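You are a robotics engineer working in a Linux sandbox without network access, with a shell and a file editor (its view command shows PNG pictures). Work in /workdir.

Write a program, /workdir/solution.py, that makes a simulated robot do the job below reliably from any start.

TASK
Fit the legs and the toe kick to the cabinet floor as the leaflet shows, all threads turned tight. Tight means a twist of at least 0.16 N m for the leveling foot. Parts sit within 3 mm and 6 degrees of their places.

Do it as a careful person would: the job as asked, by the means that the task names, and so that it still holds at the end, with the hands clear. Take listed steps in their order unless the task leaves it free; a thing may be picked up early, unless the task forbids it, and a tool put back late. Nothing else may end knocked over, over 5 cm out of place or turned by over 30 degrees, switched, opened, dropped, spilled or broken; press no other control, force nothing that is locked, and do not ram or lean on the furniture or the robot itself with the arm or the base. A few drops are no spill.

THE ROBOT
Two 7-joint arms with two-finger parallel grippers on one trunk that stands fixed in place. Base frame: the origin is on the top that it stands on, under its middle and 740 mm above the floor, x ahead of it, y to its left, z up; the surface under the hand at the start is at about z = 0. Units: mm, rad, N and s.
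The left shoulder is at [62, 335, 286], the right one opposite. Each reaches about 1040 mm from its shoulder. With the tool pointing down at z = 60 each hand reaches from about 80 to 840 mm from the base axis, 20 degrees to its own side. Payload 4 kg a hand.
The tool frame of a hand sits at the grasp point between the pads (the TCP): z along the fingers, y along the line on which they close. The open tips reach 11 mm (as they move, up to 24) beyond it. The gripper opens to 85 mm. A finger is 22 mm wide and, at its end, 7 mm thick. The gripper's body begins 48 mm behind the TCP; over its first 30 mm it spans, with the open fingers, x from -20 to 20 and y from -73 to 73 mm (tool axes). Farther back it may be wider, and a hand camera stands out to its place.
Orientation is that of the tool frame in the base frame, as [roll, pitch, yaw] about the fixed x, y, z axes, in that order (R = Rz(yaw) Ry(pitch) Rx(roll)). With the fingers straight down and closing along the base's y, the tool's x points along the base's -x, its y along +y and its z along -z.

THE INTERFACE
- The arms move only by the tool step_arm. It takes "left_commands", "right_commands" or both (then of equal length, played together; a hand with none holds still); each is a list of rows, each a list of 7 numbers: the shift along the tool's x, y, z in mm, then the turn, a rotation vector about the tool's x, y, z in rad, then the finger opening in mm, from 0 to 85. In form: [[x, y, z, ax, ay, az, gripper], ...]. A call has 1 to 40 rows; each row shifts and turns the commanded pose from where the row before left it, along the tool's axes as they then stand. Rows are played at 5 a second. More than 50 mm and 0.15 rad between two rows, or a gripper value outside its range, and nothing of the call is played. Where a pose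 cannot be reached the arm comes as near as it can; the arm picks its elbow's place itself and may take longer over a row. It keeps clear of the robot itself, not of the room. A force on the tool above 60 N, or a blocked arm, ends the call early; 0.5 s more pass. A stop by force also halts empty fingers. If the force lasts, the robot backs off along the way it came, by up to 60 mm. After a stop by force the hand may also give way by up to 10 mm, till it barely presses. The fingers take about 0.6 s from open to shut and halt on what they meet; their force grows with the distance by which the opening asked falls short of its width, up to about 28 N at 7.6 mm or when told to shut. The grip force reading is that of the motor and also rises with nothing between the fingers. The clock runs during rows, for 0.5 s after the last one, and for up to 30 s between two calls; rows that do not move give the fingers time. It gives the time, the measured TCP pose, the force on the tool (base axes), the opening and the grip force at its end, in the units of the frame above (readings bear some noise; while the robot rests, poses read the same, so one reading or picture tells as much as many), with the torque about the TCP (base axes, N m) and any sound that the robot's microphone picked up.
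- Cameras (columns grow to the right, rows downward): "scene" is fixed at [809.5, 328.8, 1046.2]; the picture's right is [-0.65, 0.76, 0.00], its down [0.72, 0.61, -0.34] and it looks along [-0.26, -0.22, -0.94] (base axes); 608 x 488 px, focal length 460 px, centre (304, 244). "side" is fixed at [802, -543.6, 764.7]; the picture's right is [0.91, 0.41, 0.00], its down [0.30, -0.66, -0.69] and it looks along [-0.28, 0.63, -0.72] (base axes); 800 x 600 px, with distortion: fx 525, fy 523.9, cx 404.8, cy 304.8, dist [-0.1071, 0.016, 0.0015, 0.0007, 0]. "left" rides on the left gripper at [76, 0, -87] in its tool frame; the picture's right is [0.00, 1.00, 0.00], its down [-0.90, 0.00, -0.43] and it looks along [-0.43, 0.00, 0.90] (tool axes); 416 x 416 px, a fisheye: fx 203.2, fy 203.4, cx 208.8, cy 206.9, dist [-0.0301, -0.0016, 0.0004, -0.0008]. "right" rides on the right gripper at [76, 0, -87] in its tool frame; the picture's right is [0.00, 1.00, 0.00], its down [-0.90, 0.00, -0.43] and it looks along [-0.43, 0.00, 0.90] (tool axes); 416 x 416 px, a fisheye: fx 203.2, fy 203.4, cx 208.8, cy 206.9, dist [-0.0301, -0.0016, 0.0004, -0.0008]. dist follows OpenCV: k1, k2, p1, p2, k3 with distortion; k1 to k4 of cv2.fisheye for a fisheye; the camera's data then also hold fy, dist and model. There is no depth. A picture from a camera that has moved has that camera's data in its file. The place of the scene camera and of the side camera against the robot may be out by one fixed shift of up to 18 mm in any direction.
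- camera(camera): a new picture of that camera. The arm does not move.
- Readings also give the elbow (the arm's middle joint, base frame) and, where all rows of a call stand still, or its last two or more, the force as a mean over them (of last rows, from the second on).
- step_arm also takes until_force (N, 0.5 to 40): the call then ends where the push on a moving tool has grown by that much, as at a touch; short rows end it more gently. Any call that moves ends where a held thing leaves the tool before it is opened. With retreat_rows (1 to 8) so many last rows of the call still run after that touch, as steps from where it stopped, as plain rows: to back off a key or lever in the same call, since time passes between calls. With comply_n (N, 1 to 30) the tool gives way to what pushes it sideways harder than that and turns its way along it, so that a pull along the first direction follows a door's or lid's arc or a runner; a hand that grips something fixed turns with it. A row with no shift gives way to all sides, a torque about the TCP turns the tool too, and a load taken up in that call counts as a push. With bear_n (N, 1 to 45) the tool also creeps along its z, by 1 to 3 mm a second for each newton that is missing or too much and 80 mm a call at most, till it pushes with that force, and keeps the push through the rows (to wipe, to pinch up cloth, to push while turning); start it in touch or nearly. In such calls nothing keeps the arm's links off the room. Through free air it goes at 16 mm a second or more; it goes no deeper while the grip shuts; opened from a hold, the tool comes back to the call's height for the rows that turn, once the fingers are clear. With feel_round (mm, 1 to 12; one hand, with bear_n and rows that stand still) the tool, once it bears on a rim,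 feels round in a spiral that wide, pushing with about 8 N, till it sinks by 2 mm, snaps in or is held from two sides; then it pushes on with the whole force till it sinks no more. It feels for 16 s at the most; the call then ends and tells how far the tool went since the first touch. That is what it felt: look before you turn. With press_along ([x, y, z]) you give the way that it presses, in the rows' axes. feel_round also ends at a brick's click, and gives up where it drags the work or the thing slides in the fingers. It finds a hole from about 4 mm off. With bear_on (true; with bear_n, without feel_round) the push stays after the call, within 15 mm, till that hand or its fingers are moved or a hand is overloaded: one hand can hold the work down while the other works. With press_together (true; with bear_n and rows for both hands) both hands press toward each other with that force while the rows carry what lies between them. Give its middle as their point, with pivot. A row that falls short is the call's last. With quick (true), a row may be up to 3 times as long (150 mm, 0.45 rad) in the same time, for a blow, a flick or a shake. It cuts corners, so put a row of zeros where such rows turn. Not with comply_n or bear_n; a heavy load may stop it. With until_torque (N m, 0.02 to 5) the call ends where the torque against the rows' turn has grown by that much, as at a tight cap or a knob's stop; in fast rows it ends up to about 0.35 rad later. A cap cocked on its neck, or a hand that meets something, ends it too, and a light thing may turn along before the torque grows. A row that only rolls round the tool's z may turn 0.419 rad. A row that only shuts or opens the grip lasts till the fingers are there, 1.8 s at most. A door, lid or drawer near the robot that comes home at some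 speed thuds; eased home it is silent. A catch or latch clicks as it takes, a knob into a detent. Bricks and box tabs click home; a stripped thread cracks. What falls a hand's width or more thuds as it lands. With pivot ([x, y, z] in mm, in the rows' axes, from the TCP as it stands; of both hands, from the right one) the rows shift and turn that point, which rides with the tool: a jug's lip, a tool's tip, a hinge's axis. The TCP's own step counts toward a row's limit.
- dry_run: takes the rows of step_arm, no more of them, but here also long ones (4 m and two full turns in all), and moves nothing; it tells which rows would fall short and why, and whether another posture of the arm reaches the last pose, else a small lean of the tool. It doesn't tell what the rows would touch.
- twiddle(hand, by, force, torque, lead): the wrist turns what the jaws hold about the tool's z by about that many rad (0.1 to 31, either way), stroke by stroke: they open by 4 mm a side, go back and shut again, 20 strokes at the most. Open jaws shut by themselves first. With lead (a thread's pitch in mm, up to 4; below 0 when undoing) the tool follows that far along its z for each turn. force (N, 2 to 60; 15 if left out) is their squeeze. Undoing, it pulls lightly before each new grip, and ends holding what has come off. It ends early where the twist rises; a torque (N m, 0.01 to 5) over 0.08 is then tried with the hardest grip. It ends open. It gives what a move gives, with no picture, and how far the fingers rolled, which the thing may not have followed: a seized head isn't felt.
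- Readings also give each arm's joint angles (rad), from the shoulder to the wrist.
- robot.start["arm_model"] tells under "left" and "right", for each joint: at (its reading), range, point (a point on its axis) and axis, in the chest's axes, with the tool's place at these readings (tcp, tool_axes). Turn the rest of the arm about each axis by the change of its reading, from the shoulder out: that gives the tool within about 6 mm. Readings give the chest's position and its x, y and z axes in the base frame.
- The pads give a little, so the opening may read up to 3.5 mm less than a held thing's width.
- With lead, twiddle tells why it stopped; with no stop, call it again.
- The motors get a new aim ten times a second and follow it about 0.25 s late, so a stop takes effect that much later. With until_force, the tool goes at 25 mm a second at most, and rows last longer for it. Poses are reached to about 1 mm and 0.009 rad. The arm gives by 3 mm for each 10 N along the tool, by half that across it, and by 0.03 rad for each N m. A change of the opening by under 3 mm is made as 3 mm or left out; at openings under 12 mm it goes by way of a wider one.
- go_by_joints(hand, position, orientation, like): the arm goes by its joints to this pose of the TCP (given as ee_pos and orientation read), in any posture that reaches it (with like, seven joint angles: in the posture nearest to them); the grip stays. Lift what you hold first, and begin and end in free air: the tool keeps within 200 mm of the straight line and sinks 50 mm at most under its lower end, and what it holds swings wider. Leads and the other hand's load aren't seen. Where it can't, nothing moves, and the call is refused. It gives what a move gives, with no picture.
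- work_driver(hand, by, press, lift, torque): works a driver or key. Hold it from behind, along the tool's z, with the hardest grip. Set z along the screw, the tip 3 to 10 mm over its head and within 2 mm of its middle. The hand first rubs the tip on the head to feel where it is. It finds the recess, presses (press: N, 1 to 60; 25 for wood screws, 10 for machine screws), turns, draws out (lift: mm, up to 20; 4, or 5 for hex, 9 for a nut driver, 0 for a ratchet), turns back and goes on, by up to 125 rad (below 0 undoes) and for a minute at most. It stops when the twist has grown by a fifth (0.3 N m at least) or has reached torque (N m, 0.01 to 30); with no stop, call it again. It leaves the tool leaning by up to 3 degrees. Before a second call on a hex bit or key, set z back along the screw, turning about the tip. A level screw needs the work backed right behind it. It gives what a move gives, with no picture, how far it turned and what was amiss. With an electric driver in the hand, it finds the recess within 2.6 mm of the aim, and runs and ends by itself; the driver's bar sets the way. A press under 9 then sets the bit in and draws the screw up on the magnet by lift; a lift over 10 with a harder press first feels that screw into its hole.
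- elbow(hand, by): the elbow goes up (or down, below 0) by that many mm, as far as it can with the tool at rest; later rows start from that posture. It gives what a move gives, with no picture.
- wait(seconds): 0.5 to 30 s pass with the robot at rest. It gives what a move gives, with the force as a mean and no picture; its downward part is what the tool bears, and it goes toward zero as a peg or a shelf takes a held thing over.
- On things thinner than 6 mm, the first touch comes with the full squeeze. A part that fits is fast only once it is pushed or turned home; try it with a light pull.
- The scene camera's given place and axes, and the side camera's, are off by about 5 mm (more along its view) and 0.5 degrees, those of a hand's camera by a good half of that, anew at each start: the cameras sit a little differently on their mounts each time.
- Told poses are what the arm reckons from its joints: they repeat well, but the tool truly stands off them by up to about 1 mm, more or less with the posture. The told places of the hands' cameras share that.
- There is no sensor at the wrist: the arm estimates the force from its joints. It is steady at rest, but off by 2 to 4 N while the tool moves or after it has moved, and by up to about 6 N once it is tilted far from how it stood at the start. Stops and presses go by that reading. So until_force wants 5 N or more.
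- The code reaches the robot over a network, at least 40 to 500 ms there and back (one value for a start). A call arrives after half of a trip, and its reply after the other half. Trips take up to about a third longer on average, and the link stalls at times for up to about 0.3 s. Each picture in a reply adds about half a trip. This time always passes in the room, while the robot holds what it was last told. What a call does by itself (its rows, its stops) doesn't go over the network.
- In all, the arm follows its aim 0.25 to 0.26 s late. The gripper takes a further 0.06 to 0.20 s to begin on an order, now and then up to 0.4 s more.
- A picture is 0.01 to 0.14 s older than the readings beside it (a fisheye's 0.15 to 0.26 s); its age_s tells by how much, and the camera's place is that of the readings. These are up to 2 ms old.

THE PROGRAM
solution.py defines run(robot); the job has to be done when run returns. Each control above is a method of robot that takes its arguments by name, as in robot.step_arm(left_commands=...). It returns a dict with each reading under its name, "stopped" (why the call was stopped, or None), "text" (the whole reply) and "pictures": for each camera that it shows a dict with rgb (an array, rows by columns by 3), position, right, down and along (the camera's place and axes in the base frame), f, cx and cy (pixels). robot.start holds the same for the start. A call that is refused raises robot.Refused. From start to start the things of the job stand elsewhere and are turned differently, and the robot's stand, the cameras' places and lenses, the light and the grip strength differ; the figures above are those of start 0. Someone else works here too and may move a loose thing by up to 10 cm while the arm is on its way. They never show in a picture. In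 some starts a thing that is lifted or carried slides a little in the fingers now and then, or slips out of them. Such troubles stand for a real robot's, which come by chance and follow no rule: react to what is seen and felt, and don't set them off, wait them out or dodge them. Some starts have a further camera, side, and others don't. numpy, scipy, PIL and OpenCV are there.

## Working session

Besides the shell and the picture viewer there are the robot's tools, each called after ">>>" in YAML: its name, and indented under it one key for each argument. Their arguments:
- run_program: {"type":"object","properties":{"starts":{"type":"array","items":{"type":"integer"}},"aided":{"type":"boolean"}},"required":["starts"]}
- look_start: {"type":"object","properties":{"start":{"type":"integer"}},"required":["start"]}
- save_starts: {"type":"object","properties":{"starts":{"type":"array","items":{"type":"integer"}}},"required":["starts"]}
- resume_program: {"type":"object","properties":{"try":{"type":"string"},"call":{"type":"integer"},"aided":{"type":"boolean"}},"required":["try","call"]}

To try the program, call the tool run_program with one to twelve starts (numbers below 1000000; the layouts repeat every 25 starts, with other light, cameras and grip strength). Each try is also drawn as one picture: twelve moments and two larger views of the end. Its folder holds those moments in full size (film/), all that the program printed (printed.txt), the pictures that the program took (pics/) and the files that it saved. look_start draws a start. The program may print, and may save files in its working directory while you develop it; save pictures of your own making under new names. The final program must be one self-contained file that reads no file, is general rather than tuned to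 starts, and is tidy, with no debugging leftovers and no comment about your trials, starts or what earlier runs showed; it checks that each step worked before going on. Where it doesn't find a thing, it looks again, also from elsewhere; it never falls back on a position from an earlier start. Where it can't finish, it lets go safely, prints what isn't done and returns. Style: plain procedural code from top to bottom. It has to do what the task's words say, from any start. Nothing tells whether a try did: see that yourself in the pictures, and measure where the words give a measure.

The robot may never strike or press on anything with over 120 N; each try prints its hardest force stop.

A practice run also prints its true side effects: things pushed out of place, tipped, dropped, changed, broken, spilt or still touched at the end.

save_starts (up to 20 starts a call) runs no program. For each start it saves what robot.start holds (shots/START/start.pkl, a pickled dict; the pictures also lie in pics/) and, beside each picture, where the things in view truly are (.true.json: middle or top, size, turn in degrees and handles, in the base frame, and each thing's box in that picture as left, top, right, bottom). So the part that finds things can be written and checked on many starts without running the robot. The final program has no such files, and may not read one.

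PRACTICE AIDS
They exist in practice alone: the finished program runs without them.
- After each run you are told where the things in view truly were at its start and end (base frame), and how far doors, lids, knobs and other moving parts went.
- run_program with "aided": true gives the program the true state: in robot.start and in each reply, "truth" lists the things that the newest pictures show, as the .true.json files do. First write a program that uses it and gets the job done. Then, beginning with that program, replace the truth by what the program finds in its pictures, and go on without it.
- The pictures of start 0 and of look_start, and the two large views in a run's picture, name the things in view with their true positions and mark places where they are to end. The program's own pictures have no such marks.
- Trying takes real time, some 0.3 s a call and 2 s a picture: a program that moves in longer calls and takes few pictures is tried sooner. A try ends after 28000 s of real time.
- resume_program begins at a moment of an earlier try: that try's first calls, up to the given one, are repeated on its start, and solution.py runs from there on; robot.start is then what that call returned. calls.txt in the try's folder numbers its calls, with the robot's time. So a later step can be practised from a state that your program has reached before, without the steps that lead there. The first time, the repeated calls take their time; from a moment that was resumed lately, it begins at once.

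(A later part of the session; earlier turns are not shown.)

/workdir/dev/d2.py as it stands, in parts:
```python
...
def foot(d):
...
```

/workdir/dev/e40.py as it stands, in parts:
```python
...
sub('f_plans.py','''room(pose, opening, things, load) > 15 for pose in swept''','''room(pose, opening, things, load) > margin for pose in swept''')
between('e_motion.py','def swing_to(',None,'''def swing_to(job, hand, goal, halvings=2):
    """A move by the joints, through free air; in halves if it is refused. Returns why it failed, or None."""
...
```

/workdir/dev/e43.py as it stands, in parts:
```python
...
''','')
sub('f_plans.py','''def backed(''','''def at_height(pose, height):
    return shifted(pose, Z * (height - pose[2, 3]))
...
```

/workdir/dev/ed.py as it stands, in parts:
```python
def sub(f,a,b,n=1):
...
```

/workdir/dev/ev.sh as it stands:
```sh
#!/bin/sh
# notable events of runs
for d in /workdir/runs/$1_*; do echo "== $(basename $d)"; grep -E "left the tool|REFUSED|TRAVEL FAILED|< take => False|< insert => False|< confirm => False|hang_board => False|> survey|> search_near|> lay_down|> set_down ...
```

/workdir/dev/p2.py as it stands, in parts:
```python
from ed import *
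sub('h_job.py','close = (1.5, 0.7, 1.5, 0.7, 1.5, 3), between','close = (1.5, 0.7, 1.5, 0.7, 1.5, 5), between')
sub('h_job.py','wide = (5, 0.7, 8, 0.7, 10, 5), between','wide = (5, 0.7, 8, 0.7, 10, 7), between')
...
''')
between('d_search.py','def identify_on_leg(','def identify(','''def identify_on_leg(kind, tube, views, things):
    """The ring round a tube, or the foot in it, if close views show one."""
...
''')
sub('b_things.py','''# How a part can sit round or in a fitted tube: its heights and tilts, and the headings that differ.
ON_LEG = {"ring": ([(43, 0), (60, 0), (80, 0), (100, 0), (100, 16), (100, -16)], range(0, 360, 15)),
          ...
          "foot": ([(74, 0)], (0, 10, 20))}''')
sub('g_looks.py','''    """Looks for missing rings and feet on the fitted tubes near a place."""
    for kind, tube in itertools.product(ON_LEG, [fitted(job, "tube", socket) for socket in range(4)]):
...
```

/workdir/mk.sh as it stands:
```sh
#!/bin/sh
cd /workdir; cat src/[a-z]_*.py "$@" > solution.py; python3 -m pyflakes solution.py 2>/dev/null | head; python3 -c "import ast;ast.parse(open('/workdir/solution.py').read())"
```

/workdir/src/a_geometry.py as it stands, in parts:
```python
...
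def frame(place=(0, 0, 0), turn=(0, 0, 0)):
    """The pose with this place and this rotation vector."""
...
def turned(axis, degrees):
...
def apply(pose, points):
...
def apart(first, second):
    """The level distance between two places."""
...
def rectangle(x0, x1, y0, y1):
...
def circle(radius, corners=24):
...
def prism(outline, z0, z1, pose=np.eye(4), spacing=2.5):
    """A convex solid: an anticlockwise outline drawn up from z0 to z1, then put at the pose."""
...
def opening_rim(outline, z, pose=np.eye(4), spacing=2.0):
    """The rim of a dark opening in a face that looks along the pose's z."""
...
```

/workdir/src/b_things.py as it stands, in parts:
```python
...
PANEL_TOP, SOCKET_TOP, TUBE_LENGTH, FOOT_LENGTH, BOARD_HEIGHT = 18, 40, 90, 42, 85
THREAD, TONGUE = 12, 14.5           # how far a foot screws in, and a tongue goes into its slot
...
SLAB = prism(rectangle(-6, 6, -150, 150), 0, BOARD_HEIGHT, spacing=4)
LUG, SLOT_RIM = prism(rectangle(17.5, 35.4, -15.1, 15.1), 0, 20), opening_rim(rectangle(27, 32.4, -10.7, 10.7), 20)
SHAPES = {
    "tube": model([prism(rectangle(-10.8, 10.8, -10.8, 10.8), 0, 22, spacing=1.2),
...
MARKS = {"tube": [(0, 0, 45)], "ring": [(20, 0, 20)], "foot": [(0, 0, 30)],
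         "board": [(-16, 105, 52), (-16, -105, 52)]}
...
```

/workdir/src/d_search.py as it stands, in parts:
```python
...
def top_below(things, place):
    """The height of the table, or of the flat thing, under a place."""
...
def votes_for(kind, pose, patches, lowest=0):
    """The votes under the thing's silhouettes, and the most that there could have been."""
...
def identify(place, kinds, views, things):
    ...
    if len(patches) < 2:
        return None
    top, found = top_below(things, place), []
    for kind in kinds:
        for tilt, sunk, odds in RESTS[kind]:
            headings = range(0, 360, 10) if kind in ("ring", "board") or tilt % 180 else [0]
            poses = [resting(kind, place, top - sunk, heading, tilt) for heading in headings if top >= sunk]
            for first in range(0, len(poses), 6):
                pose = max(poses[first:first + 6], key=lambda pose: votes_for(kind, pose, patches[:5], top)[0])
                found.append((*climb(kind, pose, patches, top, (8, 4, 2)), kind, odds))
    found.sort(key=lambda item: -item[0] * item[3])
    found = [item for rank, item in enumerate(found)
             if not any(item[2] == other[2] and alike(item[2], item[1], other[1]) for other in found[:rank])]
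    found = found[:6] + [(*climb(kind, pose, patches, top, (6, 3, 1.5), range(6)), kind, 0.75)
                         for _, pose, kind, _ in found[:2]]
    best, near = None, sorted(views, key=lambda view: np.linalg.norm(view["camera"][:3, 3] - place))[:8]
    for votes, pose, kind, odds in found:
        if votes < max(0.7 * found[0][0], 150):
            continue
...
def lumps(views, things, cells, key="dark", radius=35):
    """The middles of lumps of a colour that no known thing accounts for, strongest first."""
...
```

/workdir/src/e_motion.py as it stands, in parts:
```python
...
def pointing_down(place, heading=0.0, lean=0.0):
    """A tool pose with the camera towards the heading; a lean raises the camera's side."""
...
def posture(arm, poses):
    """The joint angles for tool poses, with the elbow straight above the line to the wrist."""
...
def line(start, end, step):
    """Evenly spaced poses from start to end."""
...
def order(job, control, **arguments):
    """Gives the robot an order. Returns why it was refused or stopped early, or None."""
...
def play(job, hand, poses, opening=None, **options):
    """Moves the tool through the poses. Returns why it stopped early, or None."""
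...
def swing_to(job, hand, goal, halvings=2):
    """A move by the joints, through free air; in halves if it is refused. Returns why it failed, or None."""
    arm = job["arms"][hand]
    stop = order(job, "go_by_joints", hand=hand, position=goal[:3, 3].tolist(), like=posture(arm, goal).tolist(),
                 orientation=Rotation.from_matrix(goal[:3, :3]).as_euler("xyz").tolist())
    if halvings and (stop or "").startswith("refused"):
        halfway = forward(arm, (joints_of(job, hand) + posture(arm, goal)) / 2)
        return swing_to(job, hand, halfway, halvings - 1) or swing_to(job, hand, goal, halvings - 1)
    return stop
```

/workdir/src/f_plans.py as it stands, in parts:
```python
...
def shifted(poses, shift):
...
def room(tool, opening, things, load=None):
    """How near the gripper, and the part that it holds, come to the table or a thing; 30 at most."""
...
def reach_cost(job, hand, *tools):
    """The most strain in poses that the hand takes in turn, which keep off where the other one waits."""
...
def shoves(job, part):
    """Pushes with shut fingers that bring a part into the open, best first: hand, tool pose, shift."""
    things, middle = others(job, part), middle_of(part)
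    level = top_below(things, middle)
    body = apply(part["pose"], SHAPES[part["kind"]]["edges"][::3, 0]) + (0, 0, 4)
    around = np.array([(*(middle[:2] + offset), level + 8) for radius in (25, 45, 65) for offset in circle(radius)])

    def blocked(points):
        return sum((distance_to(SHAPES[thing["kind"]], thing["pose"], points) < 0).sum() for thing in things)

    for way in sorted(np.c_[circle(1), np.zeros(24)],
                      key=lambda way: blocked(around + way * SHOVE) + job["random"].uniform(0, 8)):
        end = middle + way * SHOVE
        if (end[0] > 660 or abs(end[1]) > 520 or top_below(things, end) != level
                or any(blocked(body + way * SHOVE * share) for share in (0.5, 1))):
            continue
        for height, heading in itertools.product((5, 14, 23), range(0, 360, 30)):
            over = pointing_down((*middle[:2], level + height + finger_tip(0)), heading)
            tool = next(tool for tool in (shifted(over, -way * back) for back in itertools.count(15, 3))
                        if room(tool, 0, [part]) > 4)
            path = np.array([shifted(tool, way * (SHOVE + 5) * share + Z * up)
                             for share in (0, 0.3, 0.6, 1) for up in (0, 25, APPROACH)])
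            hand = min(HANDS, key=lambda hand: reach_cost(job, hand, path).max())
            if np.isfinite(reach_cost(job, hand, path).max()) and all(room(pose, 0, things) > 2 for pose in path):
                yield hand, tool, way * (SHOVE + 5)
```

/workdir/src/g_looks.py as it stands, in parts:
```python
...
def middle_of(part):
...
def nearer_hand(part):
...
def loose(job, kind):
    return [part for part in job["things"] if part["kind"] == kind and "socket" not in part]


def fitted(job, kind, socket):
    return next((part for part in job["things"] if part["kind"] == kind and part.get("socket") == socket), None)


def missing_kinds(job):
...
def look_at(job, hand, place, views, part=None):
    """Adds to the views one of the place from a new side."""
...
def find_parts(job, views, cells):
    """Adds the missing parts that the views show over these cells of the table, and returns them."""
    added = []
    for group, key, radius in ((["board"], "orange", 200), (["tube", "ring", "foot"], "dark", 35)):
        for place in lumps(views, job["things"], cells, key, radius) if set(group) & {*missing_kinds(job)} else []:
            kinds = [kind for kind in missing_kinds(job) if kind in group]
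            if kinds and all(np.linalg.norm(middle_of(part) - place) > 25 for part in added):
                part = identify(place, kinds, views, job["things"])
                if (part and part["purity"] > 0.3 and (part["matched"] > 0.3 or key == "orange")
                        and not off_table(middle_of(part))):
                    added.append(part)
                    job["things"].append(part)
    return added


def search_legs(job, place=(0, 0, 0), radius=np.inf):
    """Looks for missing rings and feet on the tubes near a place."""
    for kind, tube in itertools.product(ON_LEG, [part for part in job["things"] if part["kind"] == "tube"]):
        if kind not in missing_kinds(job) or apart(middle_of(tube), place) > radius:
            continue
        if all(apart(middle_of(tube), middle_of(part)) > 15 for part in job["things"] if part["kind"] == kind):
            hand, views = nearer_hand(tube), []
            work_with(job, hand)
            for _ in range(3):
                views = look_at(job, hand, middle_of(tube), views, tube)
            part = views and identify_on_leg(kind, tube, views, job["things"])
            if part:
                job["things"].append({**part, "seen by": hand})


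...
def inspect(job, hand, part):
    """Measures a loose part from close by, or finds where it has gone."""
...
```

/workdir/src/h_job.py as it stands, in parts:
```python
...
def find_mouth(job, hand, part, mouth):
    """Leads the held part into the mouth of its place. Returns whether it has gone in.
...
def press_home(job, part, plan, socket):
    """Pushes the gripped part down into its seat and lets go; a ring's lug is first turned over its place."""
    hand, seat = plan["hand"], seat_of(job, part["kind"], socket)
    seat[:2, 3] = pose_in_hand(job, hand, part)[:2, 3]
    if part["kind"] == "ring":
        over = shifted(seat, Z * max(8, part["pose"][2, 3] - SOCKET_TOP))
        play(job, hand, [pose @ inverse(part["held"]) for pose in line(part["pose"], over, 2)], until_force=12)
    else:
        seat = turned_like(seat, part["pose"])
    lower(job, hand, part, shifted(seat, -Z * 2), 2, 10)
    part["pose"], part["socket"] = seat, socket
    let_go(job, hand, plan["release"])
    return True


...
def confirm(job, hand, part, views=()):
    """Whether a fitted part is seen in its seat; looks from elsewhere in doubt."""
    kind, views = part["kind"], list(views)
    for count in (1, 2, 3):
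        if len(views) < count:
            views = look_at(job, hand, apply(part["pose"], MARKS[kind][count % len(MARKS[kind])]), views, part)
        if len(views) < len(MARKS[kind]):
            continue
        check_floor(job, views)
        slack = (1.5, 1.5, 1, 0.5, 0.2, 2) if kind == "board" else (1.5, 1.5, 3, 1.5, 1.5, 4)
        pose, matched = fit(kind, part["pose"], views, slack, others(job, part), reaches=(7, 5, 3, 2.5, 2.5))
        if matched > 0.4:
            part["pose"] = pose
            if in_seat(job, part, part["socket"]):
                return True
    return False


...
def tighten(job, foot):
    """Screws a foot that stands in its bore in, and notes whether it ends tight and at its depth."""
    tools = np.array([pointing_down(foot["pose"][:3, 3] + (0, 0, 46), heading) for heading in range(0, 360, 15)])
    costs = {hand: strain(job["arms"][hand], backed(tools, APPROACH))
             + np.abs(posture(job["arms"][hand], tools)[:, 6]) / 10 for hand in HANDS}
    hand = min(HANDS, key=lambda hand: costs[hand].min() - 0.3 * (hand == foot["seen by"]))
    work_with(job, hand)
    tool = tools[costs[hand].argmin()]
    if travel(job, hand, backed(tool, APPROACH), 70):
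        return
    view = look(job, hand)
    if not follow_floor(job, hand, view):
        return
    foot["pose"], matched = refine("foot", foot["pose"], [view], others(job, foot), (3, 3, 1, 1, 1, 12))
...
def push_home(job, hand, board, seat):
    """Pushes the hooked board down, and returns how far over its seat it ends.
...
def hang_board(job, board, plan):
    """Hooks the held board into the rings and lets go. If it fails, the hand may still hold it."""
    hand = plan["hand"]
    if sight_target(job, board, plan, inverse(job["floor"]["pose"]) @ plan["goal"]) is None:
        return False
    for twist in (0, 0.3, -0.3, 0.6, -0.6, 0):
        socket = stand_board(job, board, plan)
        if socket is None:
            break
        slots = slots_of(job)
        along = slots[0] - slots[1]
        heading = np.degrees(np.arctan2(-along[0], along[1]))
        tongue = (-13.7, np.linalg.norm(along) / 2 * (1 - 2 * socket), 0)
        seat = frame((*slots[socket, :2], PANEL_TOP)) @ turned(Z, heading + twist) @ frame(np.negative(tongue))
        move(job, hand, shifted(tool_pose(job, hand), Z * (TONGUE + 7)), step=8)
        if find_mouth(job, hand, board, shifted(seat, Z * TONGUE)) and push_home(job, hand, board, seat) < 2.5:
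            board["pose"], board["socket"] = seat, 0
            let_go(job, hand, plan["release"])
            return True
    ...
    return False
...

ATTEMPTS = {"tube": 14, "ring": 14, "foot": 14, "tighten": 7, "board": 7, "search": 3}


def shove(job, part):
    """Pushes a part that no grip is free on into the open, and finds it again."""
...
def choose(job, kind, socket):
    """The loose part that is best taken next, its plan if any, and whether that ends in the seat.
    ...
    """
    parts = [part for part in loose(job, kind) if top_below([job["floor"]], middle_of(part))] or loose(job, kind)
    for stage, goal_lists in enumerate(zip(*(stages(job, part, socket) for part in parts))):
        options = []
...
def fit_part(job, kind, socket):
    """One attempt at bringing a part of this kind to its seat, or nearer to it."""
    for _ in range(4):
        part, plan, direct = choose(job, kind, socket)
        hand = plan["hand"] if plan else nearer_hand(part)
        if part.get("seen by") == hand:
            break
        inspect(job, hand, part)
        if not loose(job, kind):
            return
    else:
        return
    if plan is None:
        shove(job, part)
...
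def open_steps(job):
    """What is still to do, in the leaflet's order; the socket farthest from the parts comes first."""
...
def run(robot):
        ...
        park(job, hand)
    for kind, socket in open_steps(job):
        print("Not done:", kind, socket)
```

```bash
cd /workdir; cp -r src dev/src_032; cd dev; python3 - <<'E'
from ed import *
sub('b_things.py','''LUG, SLOT_RIM = prism(rectangle(17.5, 35.4, -15.1, 15.1), 0, 20), opening_rim(rectangle(27, 32.4, -10.7, 10.7), 20)
''','''LUG = prism(rectangle(17.5, 35.4, -15.1, 15.1), 0, 20)
SLOT_RIM = opening_rim(rectangle(27, 32.4, -10.7, 10.7), 20)
''')
sub('d_search.py','''                pose = max(poses[first:first + 6], key=lambda pose: votes_for(kind, pose, patches[:5], top)[0])
''','''                pose = max(poses[first:first + 6],
                           key=lambda pose: votes_for(kind, pose, patches[:5], top)[0])
''')
sub('e_motion.py','''    stop = order(job, "go_by_joints", hand=hand, position=goal[:3, 3].tolist(), like=posture(arm, goal).tolist(),
                 orientation=Rotation.from_matrix(goal[:3, :3]).as_euler("xyz").tolist())
''','''    stop = order(job, "go_by_joints", hand=hand, position=goal[:3, 3].tolist(),
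                 orientation=Rotation.from_matrix(goal[:3, :3]).as_euler("xyz").tolist(),
                 like=posture(arm, goal).tolist())
''')
sub('f_plans.py','''    around = np.array([(*(middle[:2] + offset), level + 8) for radius in (25, 45, 65) for offset in circle(radius)])
''','''    around = np.array([(*(middle[:2] + offset), level + 8)
                       for radius in (25, 45, 65) for offset in circle(radius)])
''')
sub('f_plans.py','''            if np.isfinite(reach_cost(job, hand, path).max()) and all(room(pose, 0, things) > 2 for pose in path):
''','''            if (np.isfinite(reach_cost(job, hand, path).max())
                    and all(room(pose, 0, things) > 2 for pose in path)):
''')
sub('g_looks.py','''    return next((part for part in job["things"] if part["kind"] == kind and part.get("socket") == socket), None)
''','''    return next((part for part in job["things"] if (part["kind"], part.get("socket")) == (kind, socket)), None)
'''.replace('''socket)), None)''','''socket)),
                None)'''))
sub('g_looks.py','''        for place in lumps(views, job["things"], cells, key, radius) if set(group) & {*missing_kinds(job)} else []:
''','''        if not set(group) & set(missing_kinds(job)):
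            continue
        for place in lumps(views, job["things"], cells, key, radius):
''')
sub('g_looks.py','''        if all(apart(middle_of(tube), middle_of(part)) > 15 for part in job["things"] if part["kind"] == kind):
''','''        if all(part["kind"] != kind or apart(middle_of(tube), middle_of(part)) > 15 for part in job["things"]):
'''.replace('''> 15 for part in job''','''> 15
               for part in job'''))
sub('h_job.py','''        play(job, hand, [pose @ inverse(part["held"]) for pose in line(part["pose"], over, 2)], until_force=12)
''','''        play(job, hand, [pose @ inverse(part["held"]) for pose in line(part["pose"], over, 2)],
             until_force=12)
''')
sub('h_job.py','''            views = look_at(job, hand, apply(part["pose"], MARKS[kind][count % len(MARKS[kind])]), views, part)
''','''            mark = MARKS[kind][count % len(MARKS[kind])]
            views = look_at(job, hand, apply(part["pose"], mark), views, part)
''')
sub('h_job.py','''    tools = np.array([pointing_down(foot["pose"][:3, 3] + (0, 0, 46), heading) for heading in range(0, 360, 15)])
''','''    head = foot["pose"][:3, 3] + (0, 0, 46)
    tools = np.array([pointing_down(head, heading) for heading in range(0, 360, 15)])
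''')
sub('h_job.py','''(hand == foot["seen by"])''','''(hand == foot.get("seen by"))''')
sub('h_job.py','''        seat = frame((*slots[socket, :2], PANEL_TOP)) @ turned(Z, heading + twist) @ frame(np.negative(tongue))
''','''        seat = frame((*slots[socket, :2], PANEL_TOP)) @ turned(Z, heading + twist) @ inverse(frame(tongue))
''')
sub('h_job.py','''        if find_mouth(job, hand, board, shifted(seat, Z * TONGUE)) and push_home(job, hand, board, seat) < 2.5:
''','''        hooked = find_mouth(job, hand, board, shifted(seat, Z * TONGUE))
        if hooked and push_home(job, hand, board, seat) < 2.5:
''')
sub('h_job.py','''    parts = [part for part in loose(job, kind) if top_below([job["floor"]], middle_of(part))] or loose(job, kind)
''','''    parts = loose(job, kind)
    parts = [part for part in parts if top_below([job["floor"]], middle_of(part))] or parts
''')
sub('h_job.py','''    for _ in range(4):
        part, plan, direct = choose(job, kind, socket)
        hand = plan["hand"] if plan else nearer_hand(part)
        if part.get("seen by") == hand:
            break
        inspect(job, hand, part)
        if not loose(job, kind):
            return
    else:
        return
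''','''    for looks in range(5):
        part, plan, direct = choose(job, kind, socket)
        hand = plan["hand"] if plan else nearer_hand(part)
        if part.get("seen by") == hand or (looks > 2 and "seen by" in part):
            break
        inspect(job, hand, part)
        if not loose(job, kind):
            return
    else:
        return
''')
sub('h_job.py','''    for kind, socket in open_steps(job):
        print("Not done:", kind, socket)
''','''    for kind, socket in open_steps(job):
        print("Not done:", STEP_NAMES[kind].format(socket + 1))
''')
sub('h_job.py','''ATTEMPTS = {"tube": 14, "ring": 14, "foot": 14, "tighten": 7, "board": 7, "search": 3}
''','''ATTEMPTS = {"tube": 14, "ring": 14, "foot": 14, "tighten": 7, "board": 7, "search": 3}
STEP_NAMES = {"tube": "the tube of leg {}", "ring": "the ring of leg {}", "foot": "the foot of leg {}",
              "tighten": "tightening the foot of leg {}", "board": "the toe kick board"}
''')
E
cd ..; ./mk.sh; awk 'length>110{print FILENAME":"FNR": "length}' src/*.py; diff -r src dev/src_032 | grep -c '^<'
```

```text
35
```

```bash
cd /workdir; ./mk.sh dev/wrap.py; df -h /workdir | tail -1; du -sh runs
```

```text
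/dev/vda        252G  3.3G   78G   4% /
1.7G	runs
```

>>> run_program:
  starts: [134,135,136,137,138,139,140,141,142,143,144,145]

```text
start 134: the program ran to its end; ended at 1099 s after 426 calls; force stops 0; side effects: none; picture: runs/033_start134/film.png
truly, at the start (base frame, mm): cabinet floor middle [510.0, 30.0, 23.0], turned 90.0 degrees; leg tube middle [482.0, -151.0, 45.0], turned -174.0 degrees; leg tube middle [555.0, -225.0, 49.0], turned 90.0 degrees; leg tube middle [465.0, -315.0, 49.0], turned 90.0 degrees; leg tube middle [650.0, -195.0, 45.0], turned 61.0 degrees; toe kick ring middle [598.0, 440.0, 44.0], turned 90.0 degrees; toe kick ring middle [513.0, 440.0, 44.0], turned 90.0 degrees; toe kick board middle [385.0, 345.0, 77.0], turned 90.0 degrees; leveling foot middle [600.0, 270.0, 27.0], turned 90.0 degrees; leveling foot middle [565.0, 555.0, 21.0], turned 158.0 degrees; leveling foot middle [515.0, 270.0, 27.0], turned 90.0 degrees; leveling foot middle [515.0, 355.0, 27.0], turned 90.0 degrees; foot rack middle [500.0, 355.0, 26.0], turned 90.0 degrees; cabinet leg leaflet middle [206.0, -7.0, 133.0], turned 84.0 degrees; leg stand middle [510.0, -270.0, 10.0], turned 90.0 degrees
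truly, at the end (base frame, mm): cabinet floor middle [510.0, 30.0, 23.0], turned 90.0 degrees; leg tube middle [582.0, -75.0, 63.0], turned 178.0 degrees; leg tube middle [582.0, 135.0, 63.0], turned 178.0 degrees; leg tube middle [438.0, -75.0, 63.0], turned -179.0 degrees; leg tube middle [438.0, 135.0, 63.0], turned 180.0 degrees; toe kick ring middle [589.0, -75.0, 50.0], turned 90.0 degrees; toe kick ring middle [589.0, 135.0, 50.0], turned 90.0 degrees; toe kick board middle [620.0, 30.0, 61.0], turned 90.0 degrees; leveling foot middle [582.0, -75.0, 101.0], turned 73.0 degrees; leveling foot middle [438.0, -75.0, 101.0], turned 60.0 degrees; leveling foot middle [438.0, 135.0, 101.0], turned 75.0 degrees; leveling foot middle [582.0, 135.0, 101.0], turned 74.0 degrees; foot rack middle [500.0, 355.0, 26.0], turned 90.0 degrees; leg stand middle [510.0, -270.0, 10.0], turned 90.0 degrees
time 1098.9 calls 426 cpu 59

start 135: the program ran to its end; ended at 1049 s after 398 calls; force stops 0; side effects: none; picture: runs/033_start135/film.png
truly, at the start (base frame, mm): cabinet floor middle [510.0, -20.0, 23.0], turned 90.0 degrees; leg tube middle [431.0, -204.0, 45.0], turned 84.0 degrees; leg tube middle [500.0, -458.0, 45.0], turned -61.0 degrees; leg tube middle [465.0, -365.0, 49.0], turned 90.0 degrees; leg tube middle [534.0, -203.0, 45.0], turned -111.0 degrees; toe kick ring middle [598.0, 390.0, 44.0], turned 90.0 degrees; toe kick ring middle [513.0, 390.0, 44.0], turned 90.0 degrees; toe kick board middle [385.0, 295.0, 77.0], turned 90.0 degrees; leveling foot middle [661.0, 278.0, 26.0], turned 77.0 degrees; leveling foot middle [628.0, 479.0, 21.0], turned -88.0 degrees; leveling foot middle [485.0, 484.0, 21.0], turned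 -104.0 degrees; leveling foot middle [515.0, 305.0, 27.0], turned 90.0 degrees; foot rack middle [500.0, 305.0, 26.0], turned 90.0 degrees; cabinet leg leaflet middle [217.0, -29.0, 133.0], turned 94.0 degrees; leg stand middle [510.0, -320.0, 10.0], turned 90.0 degrees
truly, at the end (base frame, mm): cabinet floor middle [510.0, -20.0, 23.0], turned 90.0 degrees; leg tube middle [438.0, -125.0, 63.0], turned 88.0 degrees; leg tube middle [582.0, 85.0, 63.0], turned -89.0 degrees; leg tube middle [582.0, -125.0, 63.0], turned 179.0 degrees; leg tube middle [438.0, 85.0, 63.0], turned 1.0 degrees; toe kick ring middle [590.0, -125.0, 50.0], turned 90.0 degrees; toe kick ring middle [590.0, 85.0, 50.0], turned 90.0 degrees; toe kick board middle [621.0, -21.0, 61.0], turned 90.0 degrees; leveling foot middle [582.0, -125.0, 101.0], turned 75.0 degrees; leveling foot middle [438.0, -125.0, 101.0], turned 135.0 degrees; leveling foot middle [582.0, 85.0, 101.0], turned -103.0 degrees; leveling foot middle [438.0, 85.0, 101.0], turned 76.0 degrees; foot rack middle [500.0, 305.0, 26.0], turned 90.0 degrees; leg stand middle [510.0, -320.0, 10.0], turned 90.0 degrees
time 1048.6 calls 398 cpu 60

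start 136: the program ran to its end; ended at 1077 s after 423 calls; force stops 0; side effects: none; picture: runs/033_start136/film.png
truly, at the start (base frame, mm): cabinet floor middle [437.0, -34.0, 23.0], turned 92.0 degrees; leg tube middle [605.0, -277.0, 45.0], turned 32.0 degrees; leg tube middle [627.0, -133.0, 45.0], turned 91.0 degrees; leg tube middle [415.0, -365.0, 49.0], turned 90.0 degrees; leg tube middle [323.0, -376.0, 45.0], turned 105.0 degrees; toe kick ring middle [548.0, 390.0, 44.0], turned 90.0 degrees; toe kick ring middle [463.0, 390.0, 44.0], turned 90.0 degrees; toe kick board middle [335.0, 295.0, 77.0], turned 90.0 degrees; leveling foot middle [207.0, 271.0, 21.0], turned 158.0 degrees; leveling foot middle [550.0, 305.0, 27.0], turned 90.0 degrees; leveling foot middle [465.0, 220.0, 27.0], turned 90.0 degrees; leveling foot middle [465.0, 305.0, 27.0], turned 90.0 degrees; foot rack middle [450.0, 305.0, 26.0], turned 90.0 degrees; cabinet leg leaflet middle [165.0, -23.0, 133.0], turned 90.0 degrees; leg stand middle [460.0, -320.0, 10.0], turned 90.0 degrees
truly, at the end (base frame, mm): cabinet floor middle [437.0, -34.0, 23.0], turned 92.0 degrees; leg tube middle [505.0, 73.0, 63.0], turned 2.0 degrees; leg tube middle [361.0, 68.0, 63.0], turned -179.0 degrees; leg tube middle [512.0, -137.0, 63.0], turned 92.0 degrees; leg tube middle [368.0, -141.0, 63.0], turned 92.0 degrees; toe kick ring middle [519.0, -136.0, 50.0], turned 91.0 degrees; toe kick ring middle [514.0, 74.0, 50.0], turned 92.0 degrees; toe kick board middle [547.0, -30.0, 61.0], turned 91.0 degrees; leveling foot middle [361.0, 68.0, 101.0], turned 136.0 degrees; leveling foot middle [512.0, -137.0, 101.0], turned 78.0 degrees; leveling foot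 middle [368.0, -141.0, 101.0], turned -1.0 degrees; leveling foot middle [505.0, 73.0, 101.0], turned 76.0 degrees; foot rack middle [450.0, 305.0, 26.0], turned 90.0 degrees; leg stand middle [460.0, -320.0, 10.0], turned 90.0 degrees
time 1076.6 calls 423 cpu 59

start 137: the program ran to its end; ended at 1175 s after 402 calls; force stops 0; side effects: none; picture: runs/033_start137/film.png
truly, at the start (base frame, mm): cabinet floor middle [500.0, 65.0, 23.0], turned 91.0 degrees; leg tube middle [285.0, -231.0, 45.0], turned -70.0 degrees; leg tube middle [654.0, -181.0, 45.0], turned 118.0 degrees; leg tube middle [461.0, -267.0, 49.0], turned 91.0 degrees; leg tube middle [653.0, -264.0, 45.0], turned -35.0 degrees; toe kick ring middle [598.0, 490.0, 44.0], turned 90.0 degrees; toe kick ring middle [513.0, 490.0, 44.0], turned 90.0 degrees; toe kick board middle [385.0, 395.0, 77.0], turned 90.0 degrees; leveling foot middle [600.0, 320.0, 27.0], turned 90.0 degrees; leveling foot middle [467.0, 571.0, 21.0], turned 171.0 degrees; leveling foot middle [515.0, 320.0, 27.0], turned 90.0 degrees; leveling foot middle [515.0, 405.0, 27.0], turned 90.0 degrees; cabinet leg leaflet middle [184.0, 48.0, 133.0], turned 97.0 degrees; foot rack middle [500.0, 405.0, 26.0], turned 90.0 degrees; leg stand middle [505.0, -222.0, 10.0], turned 91.0 degrees
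truly, at the end (base frame, mm): cabinet floor middle [499.0, 64.0, 23.0], turned 91.0 degrees; leg tube middle [429.0, -42.0, 63.0], turned -88.0 degrees; leg tube middle [569.0, 170.0, 63.0], turned -179.0 degrees; leg tube middle [573.0, -40.0, 63.0], turned 91.0 degrees; leg tube middle [425.0, 168.0, 63.0], turned 91.0 degrees; toe kick ring middle [578.0, 170.0, 50.0], turned 91.0 degrees; toe kick ring middle [581.0, -39.0, 50.0], turned 91.0 degrees; toe kick board middle [610.0, 66.0, 61.0], turned 91.0 degrees; leveling foot middle [573.0, -40.0, 101.0], turned -44.0 degrees; leveling foot middle [429.0, -42.0, 101.0], turned 18.0 degrees; leveling foot middle [425.0, 168.0, 101.0], turned 76.0 degrees; leveling foot middle [569.0, 170.0, 101.0], turned 80.0 degrees; foot rack middle [500.0, 405.0, 26.0], turned 90.0 degrees; leg stand middle [505.0, -222.0, 10.0], turned 91.0 degrees
time 1175.0 calls 402 cpu 57

start 138: the program ran to its end; ended at 3720 s after 1070 calls; force stops 0; side effects: none; picture: runs/033_start138/film.png
truly, at the start (base frame, mm): cabinet floor middle [510.0, -20.0, 23.0], turned 90.0 degrees; leg tube middle [483.0, -515.0, 45.0], turned -103.0 degrees; leg tube middle [596.0, -208.0, 45.0], turned -4.0 degrees; leg tube middle [465.0, -365.0, 49.0], turned 90.0 degrees; leg tube middle [650.0, -312.0, 45.0], turned 138.0 degrees; toe kick ring middle [598.0, 390.0, 44.0], turned 90.0 degrees; toe kick ring middle [513.0, 390.0, 44.0], turned 90.0 degrees; toe kick board middle [385.0, 295.0, 77.0], turned 90.0 degrees; leveling foot middle [600.0, 220.0, 27.0], turned 90.0 degrees; leveling foot middle [684.0, 500.0, 21.0], turned -115.0 degrees; leveling foot middle [541.0, 478.0, 21.0], turned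 -54.0 degrees; leveling foot middle [515.0, 305.0, 27.0], turned 90.0 degrees; foot rack middle [500.0, 305.0, 26.0], turned 90.0 degrees; leg stand middle [510.0, -320.0, 10.0], turned 90.0 degrees; cabinet leg leaflet middle [216.0, 16.0, 133.0], turned 93.0 degrees
truly, at the end (base frame, mm): cabinet floor middle [509.0, -21.0, 23.0], turned 90.0 degrees; leg tube middle [581.0, -126.0, 63.0], turned 1.0 degrees; leg tube middle [437.0, 84.0, 63.0], turned 89.0 degrees; leg tube middle [437.0, -126.0, 63.0], turned 90.0 degrees; leg tube middle [581.0, 84.0, 63.0], turned -90.0 degrees; toe kick ring middle [589.0, -126.0, 50.0], turned 90.0 degrees; toe kick ring middle [589.0, 84.0, 50.0], turned 90.0 degrees; toe kick board middle [620.0, -21.0, 61.0], turned 90.0 degrees; leveling foot middle [581.0, 84.0, 101.0], turned -90.0 degrees; leveling foot middle [437.0, -126.0, 101.0], turned 106.0 degrees; leveling foot middle [581.0, -126.0, 101.0], turned -39.0 degrees; leveling foot middle [437.0, 84.0, 101.0], turned 104.0 degrees; foot rack middle [500.0, 307.0, 26.0], turned 90.0 degrees; leg stand middle [510.0, -320.0, 10.0], turned 90.0 degrees
time 3719.9 calls 1070 cpu 1822

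start 139: the program ran to its end; ended at 1321 s after 457 calls; force stops 0; side effects: none; picture: runs/033_start139/film.png
truly, at the start (base frame, mm): cabinet floor middle [510.0, -20.0, 23.0], turned 90.0 degrees; leg tube middle [637.0, -306.0, 45.0], turned 11.0 degrees; leg tube middle [676.0, -225.0, 45.0], turned 80.0 degrees; leg tube middle [461.0, -343.0, 49.0], turned 94.0 degrees; leg tube middle [679.0, 15.0, 45.0], turned 13.0 degrees; toe kick ring middle [598.0, 390.0, 44.0], turned 90.0 degrees; toe kick ring middle [513.0, 390.0, 44.0], turned 90.0 degrees; toe kick board middle [385.0, 295.0, 77.0], turned 90.0 degrees; leveling foot middle [541.0, 519.0, 21.0], turned -162.0 degrees; leveling foot middle [600.0, 305.0, 27.0], turned 90.0 degrees; leveling foot middle [315.0, 249.0, 24.0], turned -96.0 degrees; leveling foot middle [515.0, 305.0, 27.0], turned 90.0 degrees; cabinet leg leaflet middle [199.0, -48.0, 133.0], turned 80.0 degrees; foot rack middle [500.0, 305.0, 26.0], turned 90.0 degrees; leg stand middle [503.0, -295.0, 10.0], turned 94.0 degrees
truly, at the end (base frame, mm): cabinet floor middle [510.0, -20.0, 23.0], turned 90.0 degrees; leg tube middle [582.0, 85.0, 63.0], turned 88.0 degrees; leg tube middle [438.0, 85.0, 63.0], turned 180.0 degrees; leg tube middle [438.0, -125.0, 63.0], turned 88.0 degrees; leg tube middle [582.0, -125.0, 63.0], turned 0.0 degrees; toe kick ring middle [590.0, -125.0, 50.0], turned 90.0 degrees; toe kick ring middle [589.0, 85.0, 50.0], turned 90.0 degrees; toe kick board middle [621.0, -20.0, 61.0], turned 90.0 degrees; leveling foot middle [582.0, -125.0, 101.0], turned -165.0 degrees; leveling foot middle [438.0, -125.0, 101.0], turned -17.0 degrees; leveling foot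 middle [438.0, 85.0, 101.0], turned -15.0 degrees; leveling foot middle [582.0, 85.0, 101.0], turned 73.0 degrees; foot rack middle [500.0, 305.0, 26.0], turned 90.0 degrees; leg stand middle [503.0, -295.0, 10.0], turned 94.0 degrees
time 1320.7 calls 457 cpu 235

start 140: the program ran to its end; ended at 1048 s after 405 calls; force stops 0; side effects: none; picture: runs/033_start140/film.png
truly, at the start (base frame, mm): cabinet floor middle [505.0, -23.0, 23.0], turned 91.0 degrees; leg tube middle [308.0, -267.0, 45.0], turned -69.0 degrees; leg tube middle [643.0, -337.0, 45.0], turned -173.0 degrees; leg tube middle [465.0, -365.0, 49.0], turned 90.0 degrees; leg tube middle [517.0, -542.0, 45.0], turned 3.0 degrees; toe kick ring middle [598.0, 390.0, 44.0], turned 90.0 degrees; toe kick ring middle [513.0, 390.0, 44.0], turned 90.0 degrees; toe kick board middle [385.0, 295.0, 77.0], turned 90.0 degrees; leveling foot middle [585.0, 508.0, 21.0], turned -146.0 degrees; leveling foot middle [514.0, 220.0, 27.0], turned 126.0 degrees; leveling foot middle [401.0, 492.0, 21.0], turned 88.0 degrees; leveling foot middle [515.0, 305.0, 27.0], turned 90.0 degrees; foot rack middle [500.0, 305.0, 26.0], turned 90.0 degrees; leg stand middle [510.0, -320.0, 10.0], turned 90.0 degrees; cabinet leg leaflet middle [185.0, -12.0, 133.0], turned 87.0 degrees
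truly, at the end (base frame, mm): cabinet floor middle [505.0, -23.0, 23.0], turned 91.0 degrees; leg tube middle [434.0, -129.0, 63.0], turned -91.0 degrees; leg tube middle [432.0, 81.0, 63.0], turned -91.0 degrees; leg tube middle [578.0, -127.0, 63.0], turned 179.0 degrees; leg tube middle [576.0, 83.0, 63.0], turned 90.0 degrees; toe kick ring middle [586.0, -127.0, 50.0], turned 91.0 degrees; toe kick ring middle [583.0, 83.0, 50.0], turned 91.0 degrees; toe kick board middle [615.0, -22.0, 61.0], turned 91.0 degrees; leveling foot middle [434.0, -129.0, 101.0], turned 119.0 degrees; leveling foot middle [432.0, 81.0, 101.0], turned 89.0 degrees; leveling foot middle [578.0, -127.0, 101.0], turned 103.0 degrees; leveling foot middle [576.0, 83.0, 101.0], turned 79.0 degrees; foot rack middle [500.0, 305.0, 26.0], turned 90.0 degrees; leg stand middle [510.0, -320.0, 10.0], turned 90.0 degrees
time 1048.0 calls 405 cpu 60

start 141: the program ran to its end; ended at 1140 s after 416 calls; force stops 0; side effects: none; picture: runs/033_start141/film.png
truly, at the start (base frame, mm): cabinet floor middle [510.0, -20.0, 23.0], turned 90.0 degrees; leg tube middle [647.0, -242.0, 45.0], turned -70.0 degrees; leg tube middle [397.0, -484.0, 45.0], turned 59.0 degrees; leg tube middle [465.0, -365.0, 49.0], turned 90.0 degrees; leg tube middle [256.0, -246.0, 45.0], turned -140.0 degrees; toe kick ring middle [597.0, 390.0, 44.0], turned 90.0 degrees; toe kick ring middle [512.0, 390.0, 44.0], turned 90.0 degrees; toe kick board middle [385.0, 295.0, 77.0], turned 90.0 degrees; leveling foot middle [520.0, 511.0, 21.0], turned -1.0 degrees; leveling foot middle [599.0, 501.0, 21.0], turned -15.0 degrees; leveling foot middle [515.0, 220.0, 27.0], turned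 90.0 degrees; leveling foot middle [515.0, 305.0, 27.0], turned 90.0 degrees; foot rack middle [500.0, 305.0, 26.0], turned 90.0 degrees; cabinet leg leaflet middle [202.0, 19.0, 133.0], turned 89.0 degrees; leg stand middle [510.0, -320.0, 10.0], turned 90.0 degrees
truly, at the end (base frame, mm): cabinet floor middle [510.0, -20.0, 23.0], turned 90.0 degrees; leg tube middle [582.0, 85.0, 63.0], turned -91.0 degrees; leg tube middle [581.0, -125.0, 63.0], turned -179.0 degrees; leg tube middle [438.0, 85.0, 63.0], turned 178.0 degrees; leg tube middle [437.0, -125.0, 63.0], turned 178.0 degrees; toe kick ring middle [590.0, -125.0, 50.0], turned 90.0 degrees; toe kick ring middle [590.0, 84.0, 50.0], turned 90.0 degrees; toe kick board middle [621.0, -20.0, 61.0], turned 90.0 degrees; leveling foot middle [581.0, -125.0, 101.0], turned -134.0 degrees; leveling foot middle [437.0, -125.0, 101.0], turned -138.0 degrees; leveling foot middle [438.0, 85.0, 101.0], turned 74.0 degrees; leveling foot middle [582.0, 85.0, 101.0], turned 74.0 degrees; foot rack middle [500.0, 305.0, 26.0], turned 90.0 degrees; leg stand middle [510.0, -320.0, 10.0], turned 90.0 degrees
time 1139.3 calls 416 cpu 60

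start 142: the program ran to its end; ended at 1089 s after 407 calls; force stops 0; side effects: none; picture: runs/033_start142/film.png
truly, at the start (base frame, mm): cabinet floor middle [512.0, -41.0, 23.0], turned 87.0 degrees; leg tube middle [657.0, -254.0, 45.0], turned -160.0 degrees; leg tube middle [334.0, -388.0, 45.0], turned -37.0 degrees; leg tube middle [465.0, -365.0, 49.0], turned 90.0 degrees; leg tube middle [440.0, -514.0, 45.0], turned -39.0 degrees; toe kick ring middle [598.0, 390.0, 44.0], turned 90.0 degrees; toe kick ring middle [513.0, 390.0, 44.0], turned 90.0 degrees; toe kick board middle [385.0, 295.0, 77.0], turned 90.0 degrees; leveling foot middle [675.0, 332.0, 21.0], turned -53.0 degrees; leveling foot middle [596.0, 489.0, 21.0], turned 164.0 degrees; leveling foot middle [515.0, 220.0, 27.0], turned 90.0 degrees; leveling foot middle [515.0, 305.0, 27.0], turned 90.0 degrees; foot rack middle [500.0, 305.0, 26.0], turned 90.0 degrees; cabinet leg leaflet middle [215.0, -22.0, 133.0], turned 87.0 degrees; leg stand middle [510.0, -320.0, 10.0], turned 90.0 degrees
truly, at the end (base frame, mm): cabinet floor middle [512.0, -41.0, 23.0], turned 87.0 degrees; leg tube middle [590.0, 60.0, 63.0], turned 177.0 degrees; leg tube middle [434.0, -142.0, 63.0], turned -5.0 degrees; leg tube middle [577.0, -150.0, 63.0], turned 176.0 degrees; leg tube middle [446.0, 68.0, 63.0], turned 85.0 degrees; toe kick ring middle [585.0, -151.0, 50.0], turned 86.0 degrees; toe kick ring middle [598.0, 59.0, 50.0], turned 86.0 degrees; toe kick board middle [623.0, -48.0, 61.0], turned 86.0 degrees; leveling foot middle [434.0, -142.0, 101.0], turned -170.0 degrees; leveling foot middle [577.0, -150.0, 101.0], turned 40.0 degrees; leveling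 foot middle [446.0, 68.0, 101.0], turned 71.0 degrees; leveling foot middle [590.0, 60.0, 101.0], turned 72.0 degrees; foot rack middle [500.0, 305.0, 26.0], turned 90.0 degrees; leg stand middle [510.0, -320.0, 10.0], turned 90.0 degrees
time 1089.1 calls 407 cpu 60

start 143: the program ran to its end; ended at 1212 s after 412 calls; force stops 0; side effects: none; picture: runs/033_start143/film.png
truly, at the start (base frame, mm): cabinet floor middle [499.0, -51.0, 23.0], turned 91.0 degrees; leg tube middle [655.0, -260.0, 45.0], turned -58.0 degrees; leg tube middle [567.0, -494.0, 45.0], turned 14.0 degrees; leg tube middle [465.0, -365.0, 49.0], turned 90.0 degrees; leg tube middle [239.0, -274.0, 45.0], turned 10.0 degrees; toe kick ring middle [591.0, 389.0, 44.0], turned 90.0 degrees; toe kick ring middle [506.0, 389.0, 44.0], turned 90.0 degrees; toe kick board middle [378.0, 295.0, 77.0], turned 90.0 degrees; leveling foot middle [485.0, 529.0, 21.0], turned 166.0 degrees; leveling foot middle [695.0, 184.0, 21.0], turned -131.0 degrees; leveling foot middle [507.0, 219.0, 27.0], turned 90.0 degrees; leveling foot middle [508.0, 304.0, 27.0], turned 90.0 degrees; foot rack middle [493.0, 304.0, 26.0], turned 90.0 degrees; leg stand middle [510.0, -320.0, 10.0], turned 90.0 degrees; cabinet leg leaflet middle [186.0, -18.0, 133.0], turned 88.0 degrees
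truly, at the end (base frame, mm): cabinet floor middle [499.0, -51.0, 23.0], turned 91.0 degrees; leg tube middle [425.0, 52.0, 63.0], turned 0.0 degrees; leg tube middle [569.0, 56.0, 63.0], turned 1.0 degrees; leg tube middle [574.0, -154.0, 63.0], turned -179.0 degrees; leg tube middle [430.0, -158.0, 63.0], turned 0.0 degrees; toe kick ring middle [582.0, -154.0, 50.0], turned 91.0 degrees; toe kick ring middle [577.0, 56.0, 50.0], turned 91.0 degrees; toe kick board middle [611.0, -48.0, 61.0], turned 91.0 degrees; leveling foot middle [574.0, -154.0, 101.0], turned 166.0 degrees; leveling foot middle [430.0, -158.0, 101.0], turned 92.0 degrees; leveling foot middle [425.0, 52.0, 101.0], turned 74.0 degrees; leveling foot middle [569.0, 56.0, 101.0], turned 75.0 degrees; foot rack middle [493.0, 304.0, 26.0], turned 90.0 degrees; leg stand middle [510.0, -320.0, 10.0], turned 90.0 degrees
time 1212.2 calls 412 cpu 59

start 144: the program ran to its end; ended at 1444 s after 471 calls; force stops 0; side effects: none; picture: runs/033_start144/film.png
truly, at the start (base frame, mm): cabinet floor middle [500.0, 19.0, 23.0], turned 90.0 degrees; leg tube middle [252.0, -237.0, 45.0], turned 158.0 degrees; leg tube middle [277.0, -333.0, 45.0], turned -17.0 degrees; leg tube middle [465.0, -315.0, 49.0], turned 90.0 degrees; leg tube middle [655.0, -233.0, 45.0], turned -37.0 degrees; toe kick ring middle [598.0, 440.0, 44.0], turned 90.0 degrees; toe kick ring middle [513.0, 440.0, 44.0], turned 90.0 degrees; toe kick board middle [385.0, 345.0, 77.0], turned 90.0 degrees; leveling foot middle [508.0, 564.0, 21.0], turned -52.0 degrees; leveling foot middle [689.0, 380.0, 24.0], turned -87.0 degrees; leveling foot middle [307.0, 286.0, 24.0], turned -100.0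 degrees; leveling foot middle [515.0, 355.0, 27.0], turned 90.0 degrees; foot rack middle [500.0, 355.0, 26.0], turned 90.0 degrees; leg stand middle [510.0, -270.0, 10.0], turned 90.0 degrees; cabinet leg leaflet middle [182.0, 46.0, 133.0], turned 92.0 degrees
truly, at the end (base frame, mm): cabinet floor middle [500.0, 19.0, 23.0], turned 90.0 degrees; leg tube middle [428.0, -86.0, 63.0], turned 178.0 degrees; leg tube middle [572.0, -86.0, 63.0], turned 0.0 degrees; leg tube middle [428.0, 123.0, 63.0], turned -180.0 degrees; leg tube middle [572.0, 124.0, 63.0], turned -1.0 degrees; toe kick ring middle [579.0, -86.0, 50.0], turned 90.0 degrees; toe kick ring middle [579.0, 124.0, 50.0], turned 90.0 degrees; toe kick board middle [610.0, 19.0, 61.0], turned 90.0 degrees; leveling foot middle [428.0, -86.0, 101.0], turned 148.0 degrees; leveling foot middle [572.0, 124.0, 101.0], turned -50.0 degrees; leveling foot middle [428.0, 123.0, 101.0], turned 148.0 degrees; leveling foot middle [572.0, -86.0, 101.0], turned 134.0 degrees; foot rack middle [500.0, 355.0, 26.0], turned 90.0 degrees; leg stand middle [510.0, -270.0, 10.0], turned 90.0 degrees
time 1443.8 calls 471 cpu 254

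start 145: the program ran to its end; ended at 1251 s after 448 calls; force stops 0; side effects: none; picture: runs/033_start145/film.png
truly, at the start (base frame, mm): cabinet floor middle [523.0, -28.0, 23.0], turned 86.0 degrees; leg tube middle [659.0, -224.0, 45.0], turned 161.0 degrees; leg tube middle [325.0, -264.0, 45.0], turned 77.0 degrees; leg tube middle [469.0, -370.0, 49.0], turned 85.0 degrees; leg tube middle [658.0, -315.0, 45.0], turned 98.0 degrees; toe kick ring middle [592.0, 395.0, 44.0], turned 91.0 degrees; toe kick ring middle [507.0, 393.0, 44.0], turned 91.0 degrees; toe kick board middle [381.0, 296.0, 77.0], turned 91.0 degrees; leveling foot middle [319.0, 284.0, 18.0], turned 84.0 degrees; leveling foot middle [596.0, 310.0, 27.0], turned 91.0 degrees; leveling foot middle [512.0, 223.0, 27.0], turned 91.0 degrees; leveling foot middle [511.0, 308.0, 27.0], turned 91.0 degrees; foot rack middle [496.0, 308.0, 26.0], turned 91.0 degrees; leg stand middle [518.0, -329.0, 10.0], turned 85.0 degrees; cabinet leg leaflet middle [188.0, -5.0, 133.0], turned 86.0 degrees
truly, at the end (base frame, mm): cabinet floor middle [523.0, -28.0, 23.0], turned 86.0 degrees; leg tube middle [603.0, 71.0, 63.0], turned 176.0 degrees; leg tube middle [444.0, -128.0, 63.0], turned 84.0 degrees; leg tube middle [588.0, -138.0, 63.0], turned 176.0 degrees; leg tube middle [459.0, 81.0, 63.0], turned 175.0 degrees; toe kick ring middle [596.0, -139.0, 50.0], turned 86.0 degrees; toe kick ring middle [611.0, 71.0, 50.0], turned 86.0 degrees; toe kick board middle [635.0, -37.0, 61.0], turned 86.0 degrees; leveling foot middle [459.0, 81.0, 101.0], turned -20.0 degrees; leveling foot middle [588.0, -138.0, 101.0], turned 101.0 degrees; leveling foot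 middle [444.0, -128.0, 101.0], turned 69.0 degrees; leveling foot middle [603.0, 71.0, 101.0], turned 72.0 degrees; foot rack middle [496.0, 308.0, 26.0], turned 91.0 degrees; leg stand middle [518.0, -329.0, 10.0], turned 85.0 degrees
time 1250.8 calls 448 cpu 138
```

```bash
cd /workdir; dev/ev.sh 033 130 16; cat runs/033_*/printed.txt | grep -v "^time"
```

```text
== 033_start134
[ 575.0 #265] * go_by_joints left {} p [568.4 -46.6 214.7] F [-2.3 -2.1 -0.4] w 0.0 dt2.1 heard: thud stopped (left hand): the hel
[ 593.5 #271] > search_near left foot(567.8 -46.4 162.6|y1.1 t0.5) [view view]
== 033_start135
== 033_start136
[ 382.9 #205] > search_near left ring(456.4 390.7 33.8|y0.3 t1.0) [view view]
== 033_start137
== 033_start138
[ 406.1 #179] > search_near left ring(591.3 391.6 34.2|y-0.0 t1.2) [view view]
[ 416.7 #183] > survey 
[1172.0 #449] * go_by_joints left {} p [581.6 143.4 212.3] F [-0.4 -2. 0.4] w 0.0 dt1.4 heard: thud stopped (left hand): the held 
[1183.2 #455] > search_near left foot(581.2 143.2 160.4|y7.5 t0.6) [view view]
[1245.4 #467] > search_near left foot(577.7 140.7 6.7|y115.1 t50.9)
[1316.3 #485] > search_near left foot(584.7 140.3 7.1|y115.2 t53.3)
[1368.7 #497] > search_near left foot(617.7 140.3 8.1|y110.4 t61.7) [view view]
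[1423.4 #508] > search_near left foot(617.4 140.1 8.8|y110.4 t62.6)
[1441.6 #516] > survey 
[1580.4 #566] > search_near right foot(606.1 140.7 10.9|y107.6 t66.3) [view view]
[1697.6 #588] > search_near right foot(606.0 138.9 11.0|y110.0 t66.5) [view view]
[1718.1 #594] > survey 
[1927.1 #650] > search_near right foot(606.1 139.1 11.7|y138.7 t66.6) [view view]
[2057.8 #674] > search_near right foot(606.1 138.7 12.1|y137.7 t67.2) [view view]
[2174.8 #696] > search_near right foot(606.0 139.0 11.8|y138.6 t66.4) [view view]
[2296.9 #721] > search_near right foot(606.0 139.0 11.1|y109.3 t66.5) [view view]
== 033_start139
[1094.3 #372] > lay_down foot(334.5 246.7 104.0|y-100.1 t90.6) plan<left w19 o43 cost10.2 lean90>
== 033_start140
== 033_start141
== 033_start142
== 033_start143
== 033_start144
[ 501.1 #236] > search_near left foot(507.8 562.6 0.6|y-6.4 t0.5) [view view]
[ 915.4 #328] > lay_down foot(667.5 377.6 105.2|y96.7 t89.6) plan<left w48 o72 cost6.0 lean90>
[1184.3 #385] > lay_down foot(326.7 282.9 105.2|y-97.0 t92.1) plan<right w19 o43 cost11.2 lean90>
== 033_start145
[ 395.1 #201] * go_by_joints left {} p [570. 220.4 219.6] F [ 1. -2.2 0.2] w 0.0 dt1.9 heard: thud stopped (left hand): the held t
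[ 405.3 #207] > search_near left ring(569.6 220.2 193.4|y-2.0 t0.5) [view view]
[ 999.4 #361] > lay_down foot(336.3 284.9 87.6|y-87.0 t60.5) plan<right w48 o72 cost8.4 lean60>
```

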